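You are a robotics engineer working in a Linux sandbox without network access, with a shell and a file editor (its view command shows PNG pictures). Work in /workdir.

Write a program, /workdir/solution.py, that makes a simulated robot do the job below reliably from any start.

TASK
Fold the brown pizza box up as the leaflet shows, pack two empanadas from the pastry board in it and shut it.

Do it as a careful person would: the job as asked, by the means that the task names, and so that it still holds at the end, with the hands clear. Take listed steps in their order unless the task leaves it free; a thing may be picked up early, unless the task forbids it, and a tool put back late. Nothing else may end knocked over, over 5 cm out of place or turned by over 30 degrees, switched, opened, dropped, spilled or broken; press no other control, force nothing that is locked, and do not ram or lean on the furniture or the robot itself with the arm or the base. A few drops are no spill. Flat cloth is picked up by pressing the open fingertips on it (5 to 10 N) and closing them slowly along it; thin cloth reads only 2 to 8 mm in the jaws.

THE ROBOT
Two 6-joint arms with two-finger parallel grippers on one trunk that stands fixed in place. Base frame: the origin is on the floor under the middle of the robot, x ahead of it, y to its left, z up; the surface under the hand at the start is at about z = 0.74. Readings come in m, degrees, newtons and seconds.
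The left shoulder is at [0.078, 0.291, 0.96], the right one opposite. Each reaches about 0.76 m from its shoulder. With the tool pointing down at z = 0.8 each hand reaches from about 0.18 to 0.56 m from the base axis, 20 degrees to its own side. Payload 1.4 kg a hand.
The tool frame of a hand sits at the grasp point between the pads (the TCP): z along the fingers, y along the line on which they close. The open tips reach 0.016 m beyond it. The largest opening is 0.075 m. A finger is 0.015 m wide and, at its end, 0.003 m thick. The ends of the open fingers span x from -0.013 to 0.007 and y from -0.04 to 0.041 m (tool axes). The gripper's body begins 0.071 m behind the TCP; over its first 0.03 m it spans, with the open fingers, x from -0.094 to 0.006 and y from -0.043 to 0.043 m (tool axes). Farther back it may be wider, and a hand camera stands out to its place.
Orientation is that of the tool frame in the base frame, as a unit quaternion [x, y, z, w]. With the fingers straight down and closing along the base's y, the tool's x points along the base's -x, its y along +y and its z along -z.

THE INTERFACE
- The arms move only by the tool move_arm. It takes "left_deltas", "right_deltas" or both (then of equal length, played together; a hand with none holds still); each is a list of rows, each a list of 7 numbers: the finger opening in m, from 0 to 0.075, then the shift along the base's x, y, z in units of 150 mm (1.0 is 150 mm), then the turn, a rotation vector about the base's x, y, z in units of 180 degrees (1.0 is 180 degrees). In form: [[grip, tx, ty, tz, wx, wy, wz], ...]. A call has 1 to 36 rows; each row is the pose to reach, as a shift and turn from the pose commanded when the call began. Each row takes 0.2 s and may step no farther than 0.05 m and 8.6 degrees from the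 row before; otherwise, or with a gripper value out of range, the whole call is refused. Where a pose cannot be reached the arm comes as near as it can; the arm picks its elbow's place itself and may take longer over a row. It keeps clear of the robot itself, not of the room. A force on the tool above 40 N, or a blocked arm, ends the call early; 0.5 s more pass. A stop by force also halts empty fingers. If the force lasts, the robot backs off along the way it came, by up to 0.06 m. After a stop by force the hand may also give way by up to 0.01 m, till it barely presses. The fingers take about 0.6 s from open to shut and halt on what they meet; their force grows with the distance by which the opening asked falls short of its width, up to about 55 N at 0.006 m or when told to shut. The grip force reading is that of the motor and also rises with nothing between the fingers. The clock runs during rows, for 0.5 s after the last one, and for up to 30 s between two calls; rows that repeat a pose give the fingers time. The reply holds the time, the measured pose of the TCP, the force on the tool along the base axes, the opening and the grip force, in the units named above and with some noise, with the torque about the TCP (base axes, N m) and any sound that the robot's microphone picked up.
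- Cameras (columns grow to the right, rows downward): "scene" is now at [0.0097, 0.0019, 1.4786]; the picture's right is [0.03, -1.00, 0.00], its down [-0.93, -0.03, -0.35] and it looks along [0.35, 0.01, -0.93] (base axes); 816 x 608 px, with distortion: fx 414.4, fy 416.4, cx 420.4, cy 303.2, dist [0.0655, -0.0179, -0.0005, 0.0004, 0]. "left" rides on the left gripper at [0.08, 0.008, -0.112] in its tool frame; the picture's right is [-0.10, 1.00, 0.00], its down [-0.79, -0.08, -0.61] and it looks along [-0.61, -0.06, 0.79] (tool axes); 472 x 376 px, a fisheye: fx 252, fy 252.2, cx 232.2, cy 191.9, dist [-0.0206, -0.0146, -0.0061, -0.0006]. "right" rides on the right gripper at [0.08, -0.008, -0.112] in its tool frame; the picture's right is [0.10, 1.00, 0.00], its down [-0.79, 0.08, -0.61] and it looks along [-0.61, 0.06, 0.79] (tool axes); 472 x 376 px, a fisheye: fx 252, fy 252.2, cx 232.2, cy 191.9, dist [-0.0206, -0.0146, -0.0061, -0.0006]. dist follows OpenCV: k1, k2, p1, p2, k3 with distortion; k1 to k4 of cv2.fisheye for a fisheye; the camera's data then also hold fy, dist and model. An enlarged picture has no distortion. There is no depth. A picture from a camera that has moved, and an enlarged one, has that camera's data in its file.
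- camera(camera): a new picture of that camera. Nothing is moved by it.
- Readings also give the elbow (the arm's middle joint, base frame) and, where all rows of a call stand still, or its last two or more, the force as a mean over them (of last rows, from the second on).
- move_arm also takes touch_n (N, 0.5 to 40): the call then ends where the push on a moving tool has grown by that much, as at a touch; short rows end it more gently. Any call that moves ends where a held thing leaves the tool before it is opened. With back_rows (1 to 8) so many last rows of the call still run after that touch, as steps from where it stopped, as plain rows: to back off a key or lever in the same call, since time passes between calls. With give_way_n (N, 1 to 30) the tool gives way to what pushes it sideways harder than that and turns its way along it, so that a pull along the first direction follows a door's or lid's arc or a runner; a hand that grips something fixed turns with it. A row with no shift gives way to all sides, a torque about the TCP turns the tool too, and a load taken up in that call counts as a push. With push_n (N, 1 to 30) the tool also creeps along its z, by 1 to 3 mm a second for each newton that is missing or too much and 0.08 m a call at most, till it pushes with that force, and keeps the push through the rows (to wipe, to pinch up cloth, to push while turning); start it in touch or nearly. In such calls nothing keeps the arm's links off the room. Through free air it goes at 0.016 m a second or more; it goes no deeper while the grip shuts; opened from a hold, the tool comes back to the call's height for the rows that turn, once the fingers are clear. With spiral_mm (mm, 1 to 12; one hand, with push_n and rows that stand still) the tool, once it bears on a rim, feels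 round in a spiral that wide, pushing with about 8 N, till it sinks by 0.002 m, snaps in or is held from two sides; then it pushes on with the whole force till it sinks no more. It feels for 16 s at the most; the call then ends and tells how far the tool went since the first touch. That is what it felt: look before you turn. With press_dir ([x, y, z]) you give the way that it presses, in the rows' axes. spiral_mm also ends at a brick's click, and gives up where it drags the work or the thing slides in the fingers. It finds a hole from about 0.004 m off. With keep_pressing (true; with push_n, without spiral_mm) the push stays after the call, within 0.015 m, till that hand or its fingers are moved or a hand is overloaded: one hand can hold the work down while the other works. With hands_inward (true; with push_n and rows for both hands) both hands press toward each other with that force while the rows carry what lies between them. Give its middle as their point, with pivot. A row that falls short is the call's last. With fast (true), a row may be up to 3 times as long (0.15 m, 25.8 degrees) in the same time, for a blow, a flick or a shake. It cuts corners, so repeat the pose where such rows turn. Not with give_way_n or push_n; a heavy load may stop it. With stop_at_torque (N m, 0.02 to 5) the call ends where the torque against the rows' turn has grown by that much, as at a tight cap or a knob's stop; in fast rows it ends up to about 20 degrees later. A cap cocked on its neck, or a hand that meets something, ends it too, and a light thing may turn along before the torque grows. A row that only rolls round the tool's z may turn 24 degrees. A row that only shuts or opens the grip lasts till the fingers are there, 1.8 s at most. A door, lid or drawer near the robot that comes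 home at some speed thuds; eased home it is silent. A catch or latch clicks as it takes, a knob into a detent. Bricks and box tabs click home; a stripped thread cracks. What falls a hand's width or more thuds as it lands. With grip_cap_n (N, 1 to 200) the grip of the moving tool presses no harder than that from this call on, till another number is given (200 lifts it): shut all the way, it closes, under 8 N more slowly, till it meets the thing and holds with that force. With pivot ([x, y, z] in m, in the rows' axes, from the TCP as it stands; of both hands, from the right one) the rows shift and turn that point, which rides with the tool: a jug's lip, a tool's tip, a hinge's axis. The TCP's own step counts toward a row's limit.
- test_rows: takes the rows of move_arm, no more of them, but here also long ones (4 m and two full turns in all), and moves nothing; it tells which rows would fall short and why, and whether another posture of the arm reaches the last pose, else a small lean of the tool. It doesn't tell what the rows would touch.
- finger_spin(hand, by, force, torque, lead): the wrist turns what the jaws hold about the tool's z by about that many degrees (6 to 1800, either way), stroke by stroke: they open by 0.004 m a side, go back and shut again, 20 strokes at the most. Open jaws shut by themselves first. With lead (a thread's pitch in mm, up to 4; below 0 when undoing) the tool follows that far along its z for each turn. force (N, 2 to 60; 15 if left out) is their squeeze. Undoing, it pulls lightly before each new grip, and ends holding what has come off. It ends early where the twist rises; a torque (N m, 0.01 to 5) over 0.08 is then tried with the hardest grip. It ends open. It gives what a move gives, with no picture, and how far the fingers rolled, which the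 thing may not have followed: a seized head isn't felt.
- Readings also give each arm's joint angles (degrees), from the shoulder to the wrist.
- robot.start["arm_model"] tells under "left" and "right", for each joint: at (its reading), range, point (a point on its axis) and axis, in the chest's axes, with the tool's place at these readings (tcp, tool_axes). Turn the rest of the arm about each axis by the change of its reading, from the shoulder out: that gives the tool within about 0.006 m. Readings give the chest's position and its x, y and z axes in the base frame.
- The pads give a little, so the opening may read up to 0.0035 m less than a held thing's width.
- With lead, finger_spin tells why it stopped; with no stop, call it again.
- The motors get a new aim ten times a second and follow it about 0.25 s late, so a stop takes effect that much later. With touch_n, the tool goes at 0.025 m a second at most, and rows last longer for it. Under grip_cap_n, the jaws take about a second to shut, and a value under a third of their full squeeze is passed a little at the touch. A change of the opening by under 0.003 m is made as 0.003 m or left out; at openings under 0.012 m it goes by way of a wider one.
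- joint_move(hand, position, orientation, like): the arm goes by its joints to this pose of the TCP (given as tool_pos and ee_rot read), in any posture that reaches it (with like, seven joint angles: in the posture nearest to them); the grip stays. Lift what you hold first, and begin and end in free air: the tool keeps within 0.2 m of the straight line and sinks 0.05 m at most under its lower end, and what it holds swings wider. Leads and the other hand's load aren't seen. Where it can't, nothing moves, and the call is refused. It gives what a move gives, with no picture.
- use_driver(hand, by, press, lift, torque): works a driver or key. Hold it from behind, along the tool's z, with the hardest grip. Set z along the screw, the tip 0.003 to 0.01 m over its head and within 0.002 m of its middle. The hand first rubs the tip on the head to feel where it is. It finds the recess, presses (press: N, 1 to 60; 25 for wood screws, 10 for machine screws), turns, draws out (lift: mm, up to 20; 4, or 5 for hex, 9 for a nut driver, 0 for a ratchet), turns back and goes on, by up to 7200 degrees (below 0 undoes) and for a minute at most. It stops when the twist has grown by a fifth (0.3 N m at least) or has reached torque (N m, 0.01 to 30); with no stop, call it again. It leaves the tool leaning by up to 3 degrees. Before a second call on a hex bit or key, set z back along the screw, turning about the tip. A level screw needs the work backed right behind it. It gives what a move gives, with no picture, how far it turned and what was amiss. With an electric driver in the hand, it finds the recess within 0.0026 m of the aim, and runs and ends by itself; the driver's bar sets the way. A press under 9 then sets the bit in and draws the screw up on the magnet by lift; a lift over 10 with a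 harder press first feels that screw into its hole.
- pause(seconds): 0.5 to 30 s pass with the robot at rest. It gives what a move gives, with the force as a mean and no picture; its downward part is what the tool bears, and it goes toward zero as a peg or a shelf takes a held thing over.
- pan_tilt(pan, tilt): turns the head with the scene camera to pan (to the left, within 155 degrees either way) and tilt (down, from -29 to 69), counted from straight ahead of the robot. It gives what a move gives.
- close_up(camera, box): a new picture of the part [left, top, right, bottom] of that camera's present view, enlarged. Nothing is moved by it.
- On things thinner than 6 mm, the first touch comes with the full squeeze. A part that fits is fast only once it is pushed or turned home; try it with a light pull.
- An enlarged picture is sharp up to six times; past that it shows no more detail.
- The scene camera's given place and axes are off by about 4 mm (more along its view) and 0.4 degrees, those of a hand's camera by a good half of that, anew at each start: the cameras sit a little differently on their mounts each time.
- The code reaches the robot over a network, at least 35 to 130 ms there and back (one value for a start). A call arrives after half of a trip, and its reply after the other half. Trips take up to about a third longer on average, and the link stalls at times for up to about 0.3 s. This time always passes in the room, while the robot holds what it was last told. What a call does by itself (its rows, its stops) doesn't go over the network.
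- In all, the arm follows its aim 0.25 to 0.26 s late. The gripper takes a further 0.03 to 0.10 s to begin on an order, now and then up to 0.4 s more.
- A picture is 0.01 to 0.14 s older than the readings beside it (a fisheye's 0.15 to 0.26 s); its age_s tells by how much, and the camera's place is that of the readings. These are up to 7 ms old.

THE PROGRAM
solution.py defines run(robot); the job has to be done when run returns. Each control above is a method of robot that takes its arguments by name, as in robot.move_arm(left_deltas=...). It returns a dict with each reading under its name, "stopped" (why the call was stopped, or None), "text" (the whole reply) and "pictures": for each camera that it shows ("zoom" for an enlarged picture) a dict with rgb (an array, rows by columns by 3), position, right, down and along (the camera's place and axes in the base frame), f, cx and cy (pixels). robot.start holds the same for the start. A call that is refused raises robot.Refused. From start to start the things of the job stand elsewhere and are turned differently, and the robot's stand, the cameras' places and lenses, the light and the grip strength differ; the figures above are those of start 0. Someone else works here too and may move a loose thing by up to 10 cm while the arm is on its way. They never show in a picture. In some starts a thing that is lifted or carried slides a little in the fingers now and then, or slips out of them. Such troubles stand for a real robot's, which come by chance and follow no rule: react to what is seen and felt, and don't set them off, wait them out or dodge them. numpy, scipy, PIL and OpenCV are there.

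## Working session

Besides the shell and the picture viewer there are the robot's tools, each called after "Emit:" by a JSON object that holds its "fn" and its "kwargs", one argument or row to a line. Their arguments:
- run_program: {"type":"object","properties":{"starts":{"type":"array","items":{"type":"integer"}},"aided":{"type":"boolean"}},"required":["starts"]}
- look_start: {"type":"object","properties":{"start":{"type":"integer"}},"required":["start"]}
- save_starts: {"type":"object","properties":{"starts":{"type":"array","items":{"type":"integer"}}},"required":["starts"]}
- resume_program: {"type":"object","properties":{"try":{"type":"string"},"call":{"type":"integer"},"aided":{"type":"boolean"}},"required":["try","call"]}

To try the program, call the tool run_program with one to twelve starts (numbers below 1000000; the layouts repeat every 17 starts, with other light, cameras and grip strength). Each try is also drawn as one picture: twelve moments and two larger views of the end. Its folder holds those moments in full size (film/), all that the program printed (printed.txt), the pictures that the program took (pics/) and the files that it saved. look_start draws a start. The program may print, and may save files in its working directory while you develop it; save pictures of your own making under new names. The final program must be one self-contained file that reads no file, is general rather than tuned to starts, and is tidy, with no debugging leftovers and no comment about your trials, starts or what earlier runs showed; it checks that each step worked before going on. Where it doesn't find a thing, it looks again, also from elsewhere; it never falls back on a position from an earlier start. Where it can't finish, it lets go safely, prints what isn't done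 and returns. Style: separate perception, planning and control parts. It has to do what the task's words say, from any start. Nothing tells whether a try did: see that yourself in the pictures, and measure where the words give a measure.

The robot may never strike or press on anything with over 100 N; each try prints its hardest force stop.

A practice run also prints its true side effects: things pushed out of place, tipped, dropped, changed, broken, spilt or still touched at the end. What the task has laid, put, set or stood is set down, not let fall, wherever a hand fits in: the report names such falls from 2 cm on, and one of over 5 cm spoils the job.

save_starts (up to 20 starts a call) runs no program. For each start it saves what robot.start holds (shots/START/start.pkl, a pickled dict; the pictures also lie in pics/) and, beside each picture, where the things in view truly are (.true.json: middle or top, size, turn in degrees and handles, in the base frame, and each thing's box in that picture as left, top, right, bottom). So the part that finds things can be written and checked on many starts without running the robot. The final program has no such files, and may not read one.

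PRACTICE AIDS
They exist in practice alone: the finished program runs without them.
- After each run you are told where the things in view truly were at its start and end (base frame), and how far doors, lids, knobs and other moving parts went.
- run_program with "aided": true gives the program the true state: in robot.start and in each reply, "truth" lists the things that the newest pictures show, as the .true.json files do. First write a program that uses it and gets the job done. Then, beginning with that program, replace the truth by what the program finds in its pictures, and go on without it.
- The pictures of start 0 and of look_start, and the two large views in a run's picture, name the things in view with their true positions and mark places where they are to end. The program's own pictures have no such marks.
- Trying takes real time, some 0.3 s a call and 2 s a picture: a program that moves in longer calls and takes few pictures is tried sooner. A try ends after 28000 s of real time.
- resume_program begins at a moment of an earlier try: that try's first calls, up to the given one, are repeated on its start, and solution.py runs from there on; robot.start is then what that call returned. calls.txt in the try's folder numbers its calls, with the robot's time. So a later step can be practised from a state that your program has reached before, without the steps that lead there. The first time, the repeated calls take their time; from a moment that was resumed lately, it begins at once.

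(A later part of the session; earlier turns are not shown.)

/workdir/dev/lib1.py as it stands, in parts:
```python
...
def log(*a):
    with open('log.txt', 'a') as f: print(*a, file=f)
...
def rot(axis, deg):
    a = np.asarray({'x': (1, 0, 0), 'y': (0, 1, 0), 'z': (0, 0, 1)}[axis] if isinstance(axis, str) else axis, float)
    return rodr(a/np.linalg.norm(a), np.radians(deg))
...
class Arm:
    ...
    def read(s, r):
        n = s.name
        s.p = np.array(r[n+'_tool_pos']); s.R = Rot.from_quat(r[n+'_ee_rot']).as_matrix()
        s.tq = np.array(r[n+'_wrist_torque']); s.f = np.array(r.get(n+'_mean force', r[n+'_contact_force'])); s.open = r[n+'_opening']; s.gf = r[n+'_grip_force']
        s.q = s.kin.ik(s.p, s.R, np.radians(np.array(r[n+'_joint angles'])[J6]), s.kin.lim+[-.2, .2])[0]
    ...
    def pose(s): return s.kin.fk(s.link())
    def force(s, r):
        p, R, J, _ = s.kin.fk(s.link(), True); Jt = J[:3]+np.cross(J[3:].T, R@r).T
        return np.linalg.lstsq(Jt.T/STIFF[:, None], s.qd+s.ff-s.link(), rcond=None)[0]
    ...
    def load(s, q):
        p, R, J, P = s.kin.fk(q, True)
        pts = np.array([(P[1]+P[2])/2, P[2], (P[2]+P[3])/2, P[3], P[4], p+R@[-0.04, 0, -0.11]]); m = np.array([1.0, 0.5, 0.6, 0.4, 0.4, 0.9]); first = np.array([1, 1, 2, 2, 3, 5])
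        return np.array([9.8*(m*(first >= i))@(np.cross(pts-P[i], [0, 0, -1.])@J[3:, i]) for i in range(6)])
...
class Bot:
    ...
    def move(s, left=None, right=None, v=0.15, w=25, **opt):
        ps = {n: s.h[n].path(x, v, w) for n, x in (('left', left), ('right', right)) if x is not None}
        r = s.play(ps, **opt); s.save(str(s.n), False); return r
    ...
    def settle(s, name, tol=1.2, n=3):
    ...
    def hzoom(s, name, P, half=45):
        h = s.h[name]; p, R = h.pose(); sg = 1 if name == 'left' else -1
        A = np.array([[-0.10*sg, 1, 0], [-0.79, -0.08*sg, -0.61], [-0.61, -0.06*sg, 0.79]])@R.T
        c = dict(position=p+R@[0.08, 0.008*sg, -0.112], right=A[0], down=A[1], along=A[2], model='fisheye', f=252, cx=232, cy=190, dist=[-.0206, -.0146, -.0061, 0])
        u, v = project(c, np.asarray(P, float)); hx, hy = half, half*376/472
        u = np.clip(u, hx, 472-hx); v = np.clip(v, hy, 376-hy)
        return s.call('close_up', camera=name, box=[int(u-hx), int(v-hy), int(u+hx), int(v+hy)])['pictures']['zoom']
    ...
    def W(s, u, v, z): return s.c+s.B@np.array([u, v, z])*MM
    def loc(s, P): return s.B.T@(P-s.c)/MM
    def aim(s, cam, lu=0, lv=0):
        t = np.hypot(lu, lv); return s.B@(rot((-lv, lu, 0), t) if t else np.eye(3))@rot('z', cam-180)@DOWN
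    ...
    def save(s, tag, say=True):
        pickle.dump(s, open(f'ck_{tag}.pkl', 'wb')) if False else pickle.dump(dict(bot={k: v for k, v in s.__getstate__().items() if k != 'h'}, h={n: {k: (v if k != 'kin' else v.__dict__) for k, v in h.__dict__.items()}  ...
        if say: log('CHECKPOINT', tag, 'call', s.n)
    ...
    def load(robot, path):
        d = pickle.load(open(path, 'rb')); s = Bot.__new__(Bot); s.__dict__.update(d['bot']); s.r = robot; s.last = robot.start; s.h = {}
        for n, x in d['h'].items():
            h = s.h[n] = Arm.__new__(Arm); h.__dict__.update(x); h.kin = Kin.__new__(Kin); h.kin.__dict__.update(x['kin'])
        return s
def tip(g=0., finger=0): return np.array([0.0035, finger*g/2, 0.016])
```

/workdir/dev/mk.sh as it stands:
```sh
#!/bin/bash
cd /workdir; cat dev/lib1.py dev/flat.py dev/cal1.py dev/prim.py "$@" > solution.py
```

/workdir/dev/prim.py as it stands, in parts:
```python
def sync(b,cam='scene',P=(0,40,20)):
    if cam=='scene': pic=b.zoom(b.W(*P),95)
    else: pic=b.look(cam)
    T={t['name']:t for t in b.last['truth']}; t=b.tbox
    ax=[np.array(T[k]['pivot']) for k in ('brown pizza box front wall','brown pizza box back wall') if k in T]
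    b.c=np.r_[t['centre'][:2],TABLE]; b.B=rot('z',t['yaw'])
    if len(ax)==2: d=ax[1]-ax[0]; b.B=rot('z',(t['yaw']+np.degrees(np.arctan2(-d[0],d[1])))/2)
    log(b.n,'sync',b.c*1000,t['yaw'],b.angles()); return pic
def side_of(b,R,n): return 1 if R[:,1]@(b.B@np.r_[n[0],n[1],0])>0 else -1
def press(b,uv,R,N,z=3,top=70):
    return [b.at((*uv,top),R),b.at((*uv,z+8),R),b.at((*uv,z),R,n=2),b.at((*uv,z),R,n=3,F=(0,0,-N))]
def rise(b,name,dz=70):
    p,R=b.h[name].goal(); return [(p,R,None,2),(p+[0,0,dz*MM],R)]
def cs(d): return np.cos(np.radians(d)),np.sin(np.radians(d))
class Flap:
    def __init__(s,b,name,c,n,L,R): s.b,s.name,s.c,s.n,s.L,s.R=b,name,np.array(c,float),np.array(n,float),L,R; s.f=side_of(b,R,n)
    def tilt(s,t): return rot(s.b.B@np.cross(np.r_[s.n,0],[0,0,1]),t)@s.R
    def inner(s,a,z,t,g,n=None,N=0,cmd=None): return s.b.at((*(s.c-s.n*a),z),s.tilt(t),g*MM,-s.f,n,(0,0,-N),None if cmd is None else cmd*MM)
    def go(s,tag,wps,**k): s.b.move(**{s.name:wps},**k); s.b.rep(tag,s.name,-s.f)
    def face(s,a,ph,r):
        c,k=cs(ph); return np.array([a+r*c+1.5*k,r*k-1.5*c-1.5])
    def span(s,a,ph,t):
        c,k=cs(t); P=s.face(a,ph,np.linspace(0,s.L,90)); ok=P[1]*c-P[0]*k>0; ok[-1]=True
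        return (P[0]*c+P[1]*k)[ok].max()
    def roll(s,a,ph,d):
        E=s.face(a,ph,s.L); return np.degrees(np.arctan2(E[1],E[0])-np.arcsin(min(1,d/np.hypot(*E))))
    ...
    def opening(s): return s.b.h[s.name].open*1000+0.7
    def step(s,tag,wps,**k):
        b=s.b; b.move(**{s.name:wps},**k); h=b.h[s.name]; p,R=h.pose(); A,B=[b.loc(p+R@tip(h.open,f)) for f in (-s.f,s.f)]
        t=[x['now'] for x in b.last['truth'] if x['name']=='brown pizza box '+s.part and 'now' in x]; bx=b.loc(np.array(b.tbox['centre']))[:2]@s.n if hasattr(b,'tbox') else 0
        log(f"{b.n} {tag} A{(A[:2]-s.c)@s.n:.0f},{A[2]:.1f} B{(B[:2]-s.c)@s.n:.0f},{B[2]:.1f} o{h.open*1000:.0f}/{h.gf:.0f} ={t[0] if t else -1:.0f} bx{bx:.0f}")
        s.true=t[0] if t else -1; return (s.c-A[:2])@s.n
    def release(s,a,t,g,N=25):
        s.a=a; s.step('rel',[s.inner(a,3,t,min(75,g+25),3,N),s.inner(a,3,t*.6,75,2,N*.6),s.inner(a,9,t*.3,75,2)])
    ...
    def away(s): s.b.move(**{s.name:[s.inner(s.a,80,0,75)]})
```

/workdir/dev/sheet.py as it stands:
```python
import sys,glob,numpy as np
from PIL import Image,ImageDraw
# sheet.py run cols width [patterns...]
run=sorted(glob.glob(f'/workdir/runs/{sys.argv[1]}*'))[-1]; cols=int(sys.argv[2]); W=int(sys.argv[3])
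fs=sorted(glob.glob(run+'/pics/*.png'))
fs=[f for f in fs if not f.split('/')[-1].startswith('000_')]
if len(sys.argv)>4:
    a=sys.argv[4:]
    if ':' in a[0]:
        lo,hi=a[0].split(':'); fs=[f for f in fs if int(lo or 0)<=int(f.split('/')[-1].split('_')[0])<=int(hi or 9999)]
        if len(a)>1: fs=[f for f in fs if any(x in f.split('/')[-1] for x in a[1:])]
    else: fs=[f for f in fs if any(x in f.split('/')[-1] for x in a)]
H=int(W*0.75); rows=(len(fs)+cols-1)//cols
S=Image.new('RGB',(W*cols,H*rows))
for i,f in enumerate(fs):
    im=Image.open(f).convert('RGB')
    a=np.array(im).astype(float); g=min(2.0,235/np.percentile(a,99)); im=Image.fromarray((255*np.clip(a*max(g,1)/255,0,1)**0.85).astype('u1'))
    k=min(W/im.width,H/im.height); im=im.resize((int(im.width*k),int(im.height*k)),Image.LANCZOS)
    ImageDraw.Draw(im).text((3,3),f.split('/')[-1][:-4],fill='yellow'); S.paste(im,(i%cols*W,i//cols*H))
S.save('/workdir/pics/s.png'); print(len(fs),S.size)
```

```bash
cd /workdir; ls runs/025_start16 | grep -v ck_; sed -n '1p;40,43p' runs/025_start16/calls.txt | cut -c1-400; python3 - <<'EOF'
import pickle,numpy as np
exec(open('dev/lib1.py').read())
for n in (30,31,34,36,38,39,40,41,42,44,46,48,67,68,69,76,77,78,79,80):
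    d=pickle.load(open(f'runs/025_start16/ck_{n}.pkl','rb')); h=d['h']['left']; B=d['bot']['B']
    print(n,'read F',B.T@h['f'],'tq',(B.T@h['tq']).round(2).tolist(),'ff',np.degrees(h['ff']),'err',np.degrees(h['qd']-h['q']-h['off']),'side',h['side'].round().astype(int))
EOF
```

```text
calls.txt
film
film.png
fr.txt
k.txt
log.txt
pics
printed.txt
solution.py
1 3.4 s move_arm
40 87.9 s move_arm
41 89.1 s move_arm
42 91.2 s move_arm
43 93.3 s move_arm
30 read F [-5.3 -1.  28. ] tq [-0.16, -0.9, -0.14] ff [ 0.   7.   3.  -9.5 -4.  -0.4] err [ 0.2  0.2 -0.9  0.6 -0.3  0.9] side [-1  1  1 -1  1 -1]
31 read F [ 5.2 -0.1 19.9] tq [0.14, 0.85, -0.32] ff [ 0.   7.   3.1 -8.  -4.4 -0.2] err [-0.1  0.6 -1.4  2.4 -0.7  0.8] side [ 1 -1  1 -1  1  1]
34 read F [ 4.3  0.6 18.9] tq [0.06, 0.71, -0.34] ff [ 0.   7.1  3.8  1.9 -7.   1.7] err [ 0.2  0.3 -1.3  0.9  0.7  0.8] side [ 1 -1  1 -1  1  1]
36 read F [ 5.9  1.4 16.6] tq [0.08, 0.42, -0.28] ff [ 0.   7.1  4.2  8.4 -8.6  3. ] err [ 0.4  0.  -1.2  1.1  1.2 -0.1] side [ 1 -1  1 -1  1  1]
38 read F [ 5.2  0.1 20. ] tq [0.23, 0.77, -0.24] ff [ 0.   7.   3.1 -7.7 -4.5 -0.1] err [-0.1  0.7 -1.4  1.9  0.6  0.8] side [ 1 -1  1 -1 -1  1]
39 read F [ 4.9 -0.7 20.2] tq [0.17, 0.76, -0.3] ff [ 0.   6.9  3.5 -2.3 -5.8  1. ] err [-0.3  0.6 -1.6  2.5  0.1  0.1] side [ 1 -1  1 -1  1  1]
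40 read F [ 5.6 -0.1 18.2] tq [0.15, 0.63, -0.28] ff [ 0.   6.9  3.8  3.  -7.2  2. ] err [ 0.1  0.  -1.1  1.8  1.2  0.2] side [ 1 -1  1 -1  1  1]
41 read F [ 6.6  0.4 16.5] tq [0.13, 0.35, -0.28] ff [ 0.   6.9  4.1  8.1 -8.5  3. ] err [ 0.4 -0.4 -0.9  2.   1.7 -0. ] side [ 1 -1  1 -1  1  1]
42 read F [ 6.6  1.7 12.6] tq [-0.04, -0.03, 0.06] ff [ 0.   6.8  4.2 12.9 -9.7  3.9] err [ 0.3 -0.3 -1.2  1.5  2.8  0.2] side [ 1 -1  1 -1  1 -1]
44 read F [ 3.4  0.2 20.5] tq [0.18, 0.61, -0.12] ff [ 0.   6.9  3.1 -7.7 -4.4 -0.1] err [-0.2  1.  -2.1  1.3  1.2 -0.5] side [ 1 -1  1 -1 -1  1]
46 read F [ 3.9  1.  18.2] tq [-0.01, 0.39, -0.23] ff [ 0.   6.9  3.8  3.5 -7.4  2.1] err [-0.1  0.1 -1.6  1.3  1.2 -1. ] side [ 1 -1  1 -1  1  1]
48 read F [ 8.6  1.2 14.5] tq [-0.12, 0.26, 0.01] ff [ 0.   6.8  4.2 13.2 -9.9  3.9] err [ 0.6 -0.3 -0.8  1.   2.4 -0.5] side [ 1 -1  1 -1  1  0]
67 read F [-4.8  0.9 29.4] tq [0.32, -0.91, -0.21] ff [ 0.   6.3  2.8 -6.9 -7.4 -0.4] err [-0.3  0.1 -0.5  1.   0.8 -1.4] side [ 1  1  1 -1 -1  1]
68 read F [ 3.6 -1.3 19.8] tq [0.26, 0.9, 0.33] ff [ 0.   6.3  3.  -5.3 -7.3 -0.2] err [ 0.3  0.2 -0.4  1.4  1.4 -0.8] side [-1 -1  1 -1 -1 -1]
69 read F [ 2.1 -0.9 20.5] tq [0.31, 0.71, 0.1] ff [ 0.   6.4  3.2 -3.1 -7.1  0.2] err [ 0.2  0.4 -1.1  0.5  1.2  0.1] side [-1 -1  1 -1 -1 -1]
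76 read F [ 3.7 -0.1 27.3] tq [0.27, 0.82, 0.17] ff [ 0.   4.9  3.5  8.7 -5.3  0.4] err [ 0.3 -0.2 -0.7 -0.7  0.4  1.1] side [-1  1  1 -1 -1 -1]
77 read F [-3.8  2.3 25.3] tq [0.03, -1.1, -0.38] ff [ 0.   4.9  3.4  7.1 -5.7  0.2] err [-0.3 -0.5 -0.4 -2.3 -0.3  0.4] side [ 1  1 -1  1  1  1]
78 read F [ 0.2 -3.3 15.6] tq [0.26, -0.71, 0.18] ff [ 0.   4.6  3.1  4.6 -6.  -0.2] err [ 0.1 -0.3 -0.1  0.7  0.6  0.7] side [-1 -1 -1  1  1 -1]
79 read F [-3.5  1.3 24.8] tq [0.02, -1.05, -0.27] ff [ 0.   4.6  2.9  1.6 -6.4 -0.7] err [-0.1 -0.6  0.   0.6  0.9  0.5] side [ 1  1 -1  1  1  1]
80 read F [-1.8  0.3 24.3] tq [0.06, -0.68, -0.21] ff [ 0.   4.6  2.6 -1.3 -6.8 -1.3] err [-0.4 -0.6  0.5  0.6  0.8  0.2] side [ 1  1 -1  1  1  1]
```

```bash
cd /workdir; python3 - <<'EOF'
import numpy as np,glob
np.set_printoptions(precision=2,suppress=True,linewidth=150)
K=np.vstack([np.loadtxt(f) for f in sorted(glob.glob('runs/02[0-5]*/k.txt'))])
for j in range(6):
    x,y=K[:,j],K[:,6+j]; A=np.c_[x,np.ones_like(x)]; c=np.linalg.lstsq(A,y,rcond=None)[0]
    print(j,c,'res',np.std(y-A@c).round(3),'range',np.degrees([x.min(),x.max()]))
    e=np.percentile(x,[0,2,8,25,50,75,92,98,100]); 
    if j in(1,3,4): print('   ',[f'{np.degrees(x[(x>=a)&(x<=b)].mean()):.1f}:{y[(x>=a)&(x<=b)].mean():.2f}' for a,b in zip(e[:-1],e[1:])])
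EOF
```

```text
0 [59.98  0.14] res 0.368 range [-1.46  3.04]
1 [72.7 -0.1] res 1.685 range [-10.06   2.31]
    ['-9.0:-12.09', '-6.5:-8.68', '-5.1:-7.55', '-3.5:-4.39', '-1.3:0.09', '0.9:0.08', '1.8:0.61', '2.2:0.76']
2 [77.58 -0.45] res 1.005 range [-5.61  3.63]
3 [8.8  0.11] res 1.179 range [-16.5  14.1]
    ['-15.0:-2.65', '-11.6:-2.25', '-5.1:-0.50', '-1.5:0.36', '0.5:-0.04', '4.8:0.76', '8.1:0.67', '11.7:1.79']
4 [10.26 -0.05] res 0.249 range [-13.64  11.17]
    ['-12.3:-2.20', '-8.5:-1.70', '-1.4:-0.17', '0.2:-0.08', '1.6:0.21', '5.0:0.93', '7.2:1.21', '10.2:1.35']
5 [10.32 -0.01] res 0.171 range [-5.23  4.34]
```

```bash
cd /workdir
cd dev; cat > e20.py <<'EOF'
def run(robot):
    b=Bot.load(robot,'/workdir/runs/009_start16/ck_cal.pkl'); h=b.h['left']
    for c,n,L,cam,nm,t0 in (((77.3,200),(1,0),34.7,90,'right lid wing',-3),((-77.3,200),(-1,0),34.7,90,'left lid wing',-2.3),((-81.5,45),(-1,0),43.2,90,'left side',-2.3)):
        f=Flap(b,'left',c,n,L,b.aim(cam,0,0)); f.part=nm; N=25; a=71-L
        b.move(left=[f.inner(35,90,0,75)]); sync(b,'left')
        b.move(left=[f.inner(a,10,t0,75)]); b.settle('left')
        f.step('down',[f.inner(a,3,t0,75,2),f.inner(a,3,t0,75,2,4)])
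        f.step('press',[f.inner(a,3,t0,75,3,N)]); g=75
        while g>55:
            g-=3.2; f.step(f'g{g:.0f}',[f.inner(a,3,t0,g,2,N)])
            if h.gf>11: break
        b.hzoom('left',b.W(*(f.c+f.n*L),0),30); a=f.opening()-L
        for ph in (5,10,15,20,26,32,38):
            t=f.roll(a,ph,0); gp=f.span(a,ph,t)
            if h.gf<11: g-=3.2
            f.step(f' {ph} g{g:.0f}/{gp:.0f}',[f.inner(a,3,t,gp,2,N,g)])
            if ph==10: b.hzoom('left',b.W(*(f.c+f.n*L),5),30)
            if f.opening()<gp-5: break
        f.release(a,t,gp); f.away()
EOF
./mk.sh dev/e20.py; python3 dry.py 16
```

```text
dry ok 54 calls 60 s
```

Emit:
{"fn": "resume_program", "kwargs": {
  "try": "runs/009_start16",
  "call": 23,
  "aided": true
}}

```text
start 16: the program ran to its end; ended at 128 s after 60 calls; force stops 0; side effects: none; picture: runs/026_start16/film.png
truly, at the start (base frame, m): brown pizza box middle [0.387, 0.152, 0.741], turned -6.0 degrees; empanada middle [0.333, -0.188, 0.769], turned 117.0 degrees; brown pizza box inside top [0.387, 0.153, 0.743], turned -6.0 degrees; empanada middle [0.41, -0.136, 0.769], turned 129.0 degrees; pastry board middle [0.372, -0.162, 0.747], turned 124.0 degrees; brown pizza box left side middle [0.285, 0.163, 0.741], turned to 0.0 degrees (shut 90.0, open 0.0); brown pizza box left front ear middle [0.274, 0.063, 0.741], turned to -0.0 degrees (shut 90.0, open 0.0); brown pizza box front wall middle [0.377, 0.054, 0.741], turned to -0.0 degrees (shut 90.0, open 0.0); brown pizza box wall top middle [0.374, 0.029, 0.741], turned to -0.0 degrees (shut 90.0, open 0.0); brown pizza box inner wall middle [0.372, 0.005, 0.741], turned to 0.0 degrees (shut 90.0, open 0.0); brown pizza box left back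 ear middle [0.295, 0.26, 0.741], turned to 0.0 degrees (shut 90.0, open 0.0); brown pizza box back wall middle [0.398, 0.249, 0.741], turned to -0.0 degrees (shut 90.0, open 0.0); brown pizza box right side middle [0.49, 0.141, 0.741], turned to 0.0 degrees (shut 90.0, open 0.0); brown pizza box right front ear middle [0.479, 0.041, 0.741], turned to -0.0 degrees (shut 90.0, open 0.0); brown pizza box right back ear middle [0.5, 0.238, 0.741], turned to 0.0 degrees (shut 90.0, open 0.0); brown pizza box left lid wing middle [0.315, 0.354, 0.741], turned to 0.0 degrees (shut 90.0, open 0.0)
truly, at the end (base frame, m): brown pizza box middle [0.386, 0.15, 0.742], turned -7.0 degrees; empanada middle [0.333, -0.188, 0.769], turned 117.0 degrees; brown pizza box inside top [0.386, 0.152, 0.743], turned -7.0 degrees; empanada middle [0.41, -0.136, 0.769], turned 129.0 degrees; brown pizza box left side middle [0.284, 0.162, 0.742], turned to 0.1 degrees (shut 90.0, open 0.0); brown pizza box left back ear middle [0.295, 0.259, 0.742], turned to 0.1 degrees (shut 90.0, open 0.0); brown pizza box back wall middle [0.397, 0.248, 0.742], turned to 0.0 degrees (shut 90.0, open 0.0); brown pizza box left front ear middle [0.272, 0.062, 0.742], turned to 0.0 degrees (shut 90.0, open 0.0); brown pizza box left lid wing middle [0.315, 0.354, 0.743], turned to 6.2 degrees (shut 90.0, open 0.0); brown pizza box front wall middle [0.375, 0.053, 0.742], turned to 0.0 degrees (shut 90.0, open 0.0); brown pizza box lid middle [0.408, 0.34, 0.742], turned to -0.0 degrees (shut 90.0, open 0.0); brown pizza box wall top middle [0.372, 0.028, 0.742], turned to 0.0 degrees (shut 90.0, open 0.0); brown pizza box right side middle [0.489, 0.139, 0.742], turned to 0.0 degrees (shut 90.0, open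 0.0); brown pizza box right back ear middle [0.499, 0.236, 0.742], turned to 0.0 degrees (shut 90.0, open 0.0); brown pizza box inner wall middle [0.369, 0.004, 0.742], turned to 0.0 degrees (shut 90.0, open 0.0); new sieve middle [0.36, -0.46, 0.786], turned -90.0 degrees
truly, parts that move: brown pizza box left side turns from 90 (shut) to 0 (open) degrees: 0 at the start, 0 to 8.8 on the way, 0.1 at the end; brown pizza box left front ear turns from 90 (shut) to 0 (open) degrees: -0 at the start, -0 to -0 on the way, 0 at the end; brown pizza box front wall turns from 90 (shut) to 0 (open) degrees: -0 at the start, -0 to -0 on the way, 0 at the end; brown pizza box wall top turns from 90 (shut) to 0 (open) degrees: -0 at the start, -0 to -0 on the way, 0 at the end; brown pizza box inner wall turns from 90 (shut) to 0 (open) degrees: 0 at the start, 0 to 0 on the way, 0 at the end; brown pizza box left back ear turns from 90 (shut) to 0 (open) degrees: 0 at the start, 0 to 0.1 on the way, 0.1 at the end; brown pizza box back wall turns from 90 (shut) to 0 (open) degrees: -0 at the start, -0.1 to 0.1 on the way, 0 at the end; brown pizza box right side turns from 90 (shut) to 0 (open) degrees: 0 at the start, 0 to 0 on the way, 0 at the end
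```

```bash
cd /workdir; cat runs/026_start16/log.txt | cut -c1-200; python3 dev/sheet.py 026 3 460 zoom
```

```text
25 sync [387. 152. 740.] -6.0  |[0 0 1]-6,0
30 down A-41,8.0 B34,3.0 o75/0 =-0 bx0
31 press A-41,4.2 B33,-0.4 o74/0 =-1 bx0
32 g72 A-41,4.5 B33,0.2 o74/0 =-1 bx0
33 g69 A-37,2.4 B33,-0.0 o70/0 =-0 bx0
34 g65 A-34,1.9 B33,0.1 o66/0 =-0 bx0
35 g62 A-30,1.2 B32,0.1 o63/0 =-0 bx0
36 g59 A-28,1.0 B32,0.7 o60/0 =0 bx0
37 g56 A-26,1.0 B29,0.8 o56/6 =-0 bx0
38 g53 A-25,0.6 B27,0.5 o53/1 =0 bx0
40  5 g49/53 A-23,0.6 B26,-0.5 o49/0 =-0 bx0
41  10 g46/53 A-21,0.8 B26,2.7 o46/0 =0 bx0
43 rel A-21,5.0 B54,5.6 o75/0 =0 bx0
46 sync [387. 151. 740.] -6.0  |[0 0 2]-6,0
50 down A-34,2.9 B41,0.5 o75/0 =0 bx0
51 press A-25,-2.7 B50,-2.9 o75/0 =0 bx0
52 g72 A-25,-3.0 B46,-2.8 o72/1 =0 bx0
53 g69 A-25,-3.1 B44,-3.0 o69/2 =0 bx0
54 g65 A-26,-3.1 B43,-2.4 o69/16 =1 bx0
56  5 g65/69 A-26,-3.0 B42,-0.9 o68/16 =4 bx0
57  10 g65/69 A-27,-2.0 B41,2.5 o68/15 =9 bx0
59  15 g65/69 A-29,-1.6 B39,5.6 o68/12 =14 bx0
60  20 g65/69 A-30,-0.9 B37,8.8 o68/10 =19 bx0
61  26 g62/68 A-30,0.2 B34,13.0 o65/9 =25 bx0
62  32 g59/67 A-29,0.9 B29,15.5 o60/0 =6 bx0
63 rel A-30,6.2 B44,12.9 o74/0 =6 bx0
66 sync [387. 151. 740.] -6.0 LLW=6.2 |[0 0 2]-6,0
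71 down A-24,2.6 B51,0.4 o74/0 =0 bx0
72 press A-17,-1.7 B57,-2.2 o75/0 =0 bx0
73 g72 A-20,-0.0 B52,-0.8 o72/0 =0 bx0
74 g69 A-20,0.1 B49,-0.2 o69/1 =0 bx0
75 g65 A-20,0.2 B48,-0.1 o68/14 =0 bx0
77  5 g65/69 A-21,1.1 B47,2.6 o68/14 =4 bx0
78  10 g65/69 A-22,1.5 B45,6.5 o68/12 =9 bx0
80  15 g65/69 A-23,1.7 B42,10.0 o66/0 =0 bx0
81  20 g62/68 A-23,1.6 B38,12.5 o62/0 =0 bx1
82 rel A-23,8.9 B52,13.9 o75/0 =0 bx1
6 (1380, 690)
```

View /workdir/pics/s.png

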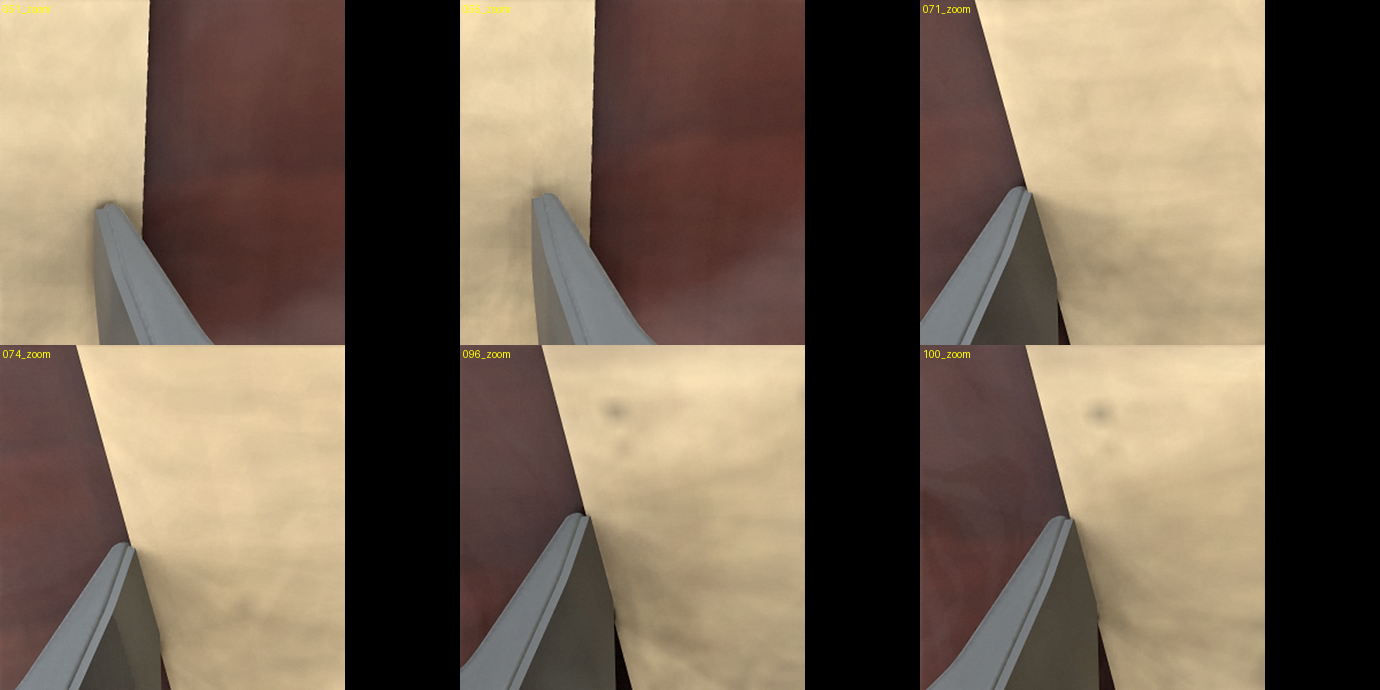

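```bash
cd /workdir
cd dev; cp prim.py prim_pinch.py; python3 - <<'EOF'
s=open('prim.py').read()
a=s.index("class Flap:")
s=s[:a]+'''def now(b,part):
    t=[x['now'] for x in b.last.get('truth',[]) if x['name']=='brown pizza box '+part and 'now' in x]; return t[0] if t else -1
class Flap:
    def __init__(s,b,name,c,n,L,R,part): s.b,s.name,s.c,s.n,s.L,s.R,s.part=b,name,np.array(c,float),np.array(n,float),L,R,part; s.f=side_of(b,R,n); s.g=0.045; s.t=-7
    def tilt(s,t): return rot(s.b.B@np.cross(np.r_[s.n,0],[0,0,1]),t)@s.R
    def at(s,x,z,n=None,F=(0,0)): return s.b.at((*(s.c+s.n*x),z),s.tilt(s.t),s.g,s.f,n,(*(s.n*F[0]),F[1]))
    def push(s,ph,radial,tang): c,k=cs(ph); return -radial*c-tang*k,-radial*k+tang*c
    def where(s):
        h=s.b.h[s.name]; p,R=h.pose(); P=s.b.loc(p+R@tip(h.open,s.f)); return (P[:2]-s.c)@s.n,P[2]
    def go(s,tag,wps,**k):
        b=s.b; b.move(**{s.name:wps},**k); h=b.h[s.name]; x,z=s.where(); F=b.B.T@h.force(tip(h.open,s.f)); bx=b.loc(np.array(b.tbox['centre']))
        log(f"{b.n} {tag} {x:.0f},{z:.1f} F{F[:2]@s.n:.1f},{F[2]:.1f} ={now(b,s.part):.0f} bx{bx[0]:.0f},{bx[1]:.0f},{b.tbox['yaw']:.0f}"); return x,z
    def near(s): return [s.at(s.L+9,75),s.at(s.L+9,9)]
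    def catch(s,N=5.5,T=2.6):
        L=s.L; s.b.settle(s.name)
        s.go('down',[s.at(L+9,0,3),s.at(L+9,0,2,(0,-2))])
        s.go('push',[s.at(L-1,0,4,(-N-1,-2))])
        x,z=s.go('lift',[s.at(L-1,0,2,(-N,0))]+[s.at(L*cs(p)[0],L*cs(p)[1],2,s.push(p,N,T*min(1,p/12))) for p in (8,17,27,38)])
        ok=x>L*.79-9
        s.go('back',[s.at(L*.95,L*.35+(0 if ok else 8),3),s.at(L+8,L*.25,2),s.at(L+8,2 if ok else 9,2)]); return ok
    def sweep(s,M=0.11,last=170):
        L=s.L; r=0.72*L; T=M/L/MM; s.t=-3
        x,z=s.go('up',[s.at(L*.97,2,3,(-4,0))]+[s.at(L*cs(p)[0],L*cs(p)[1]-8,n,s.push(p,N,T)) for p,N,n in ((30,4.5,3),(48,3.5,2),(66,1.5,2))])
        T=M/r/MM; goal=66
        for i in range(10):
            ph=np.degrees(np.arccos(min(1,x/L)) if x>0 else np.arctan2(z-3,x))
            if i: T=np.clip(T+0.6*np.radians(goal-ph)*r*(0.17+0.33*cs(ph)[0]**2),1,8)
            if ph>152: break
            goal=min(ph+26,160); c,k=cs(goal)
            x,z=s.go(f' {ph:.0f}>{goal:.0f} T{T:.1f}',[s.at(r*c,3+r*k,3,s.push(goal-8,0,T))])
        c,k=cs(last); s.go('flat',[s.at(r*c,3+r*k,3,s.push(last,0,T+2)),(None,None,None,1)])
    def leave(s):
        L=s.L; r=.72*L; s.go('leave',[s.at(-r*.85,r*.6,2,(0,-1)),s.at(-r*.3,r,3),s.at(12,r,3),s.at(14,L+35)])
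'''
open('prim.py','w').write(s)
EOF
cat > e21.py <<'EOF'
def run(robot):
    b=Bot.load(robot,'/workdir/runs/009_start16/ck_cal.pkl')
    for k,(sg,part) in enumerate(((1,'right side'),(-1,'left side'))):
        f=Flap(b,'left',(81.5*sg,40),(sg,0),43.2,b.aim(90,0,6),part); RH=b.aim(190,-12 if sg>0 else 0,-30)
        b.move(left=f.near(),right=(rise(b,'right',25) if k else [])+press(b,(-25*sg,-30),RH,24,top=28 if k else 70)); sync(b,'left')
        for i in range(3):
            if f.catch(): break
        f.sweep(); f.leave()
    b.move(left=[b.at((0,150,150),b.aim(90))],right=rise(b,'right',100)); sync(b); b.save('sides')
EOF
./mk.sh dev/e21.py; python3 dry.py 16
```

```text
dry ok 28 calls 52 s
```

```bash
cd /workdir && ls dev runs | head -100
```

```text
dev:
an1.py
an2.py
an3.py
an4.py
an5.py
an6.py
an7.py
cal1.py
calib.pkl
crop.py
dry.py
e1.py
e10.py
e11.py
e12.py
e13.py
e14.py
e15.py
e16.py
e17.py
e18.py
e19.py
e2.py
e20.py
e21.py
e3.py
e4.py
e5.py
e6.py
e7.py
e8.py
e9.py
flat.py
geom.py
kin.py
lib0.py
lib1.py
mk.sh
prim.py
prim_pinch.py
reach1.py
rect.py
sheet.py
top.py

runs:
002_start2
003_start16
004_start16
005_start16
005_start3
006_start16
006_start3
007_start16
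008_start16
009_start16
010_start16
011_start16
012_start16
013_start16
014_start16
015_start16
016_start16
017_start16
018_start16
019_start16
020_start16
021_start16
022_start16
023_start16
024_start16
025_start16
026_start16
```

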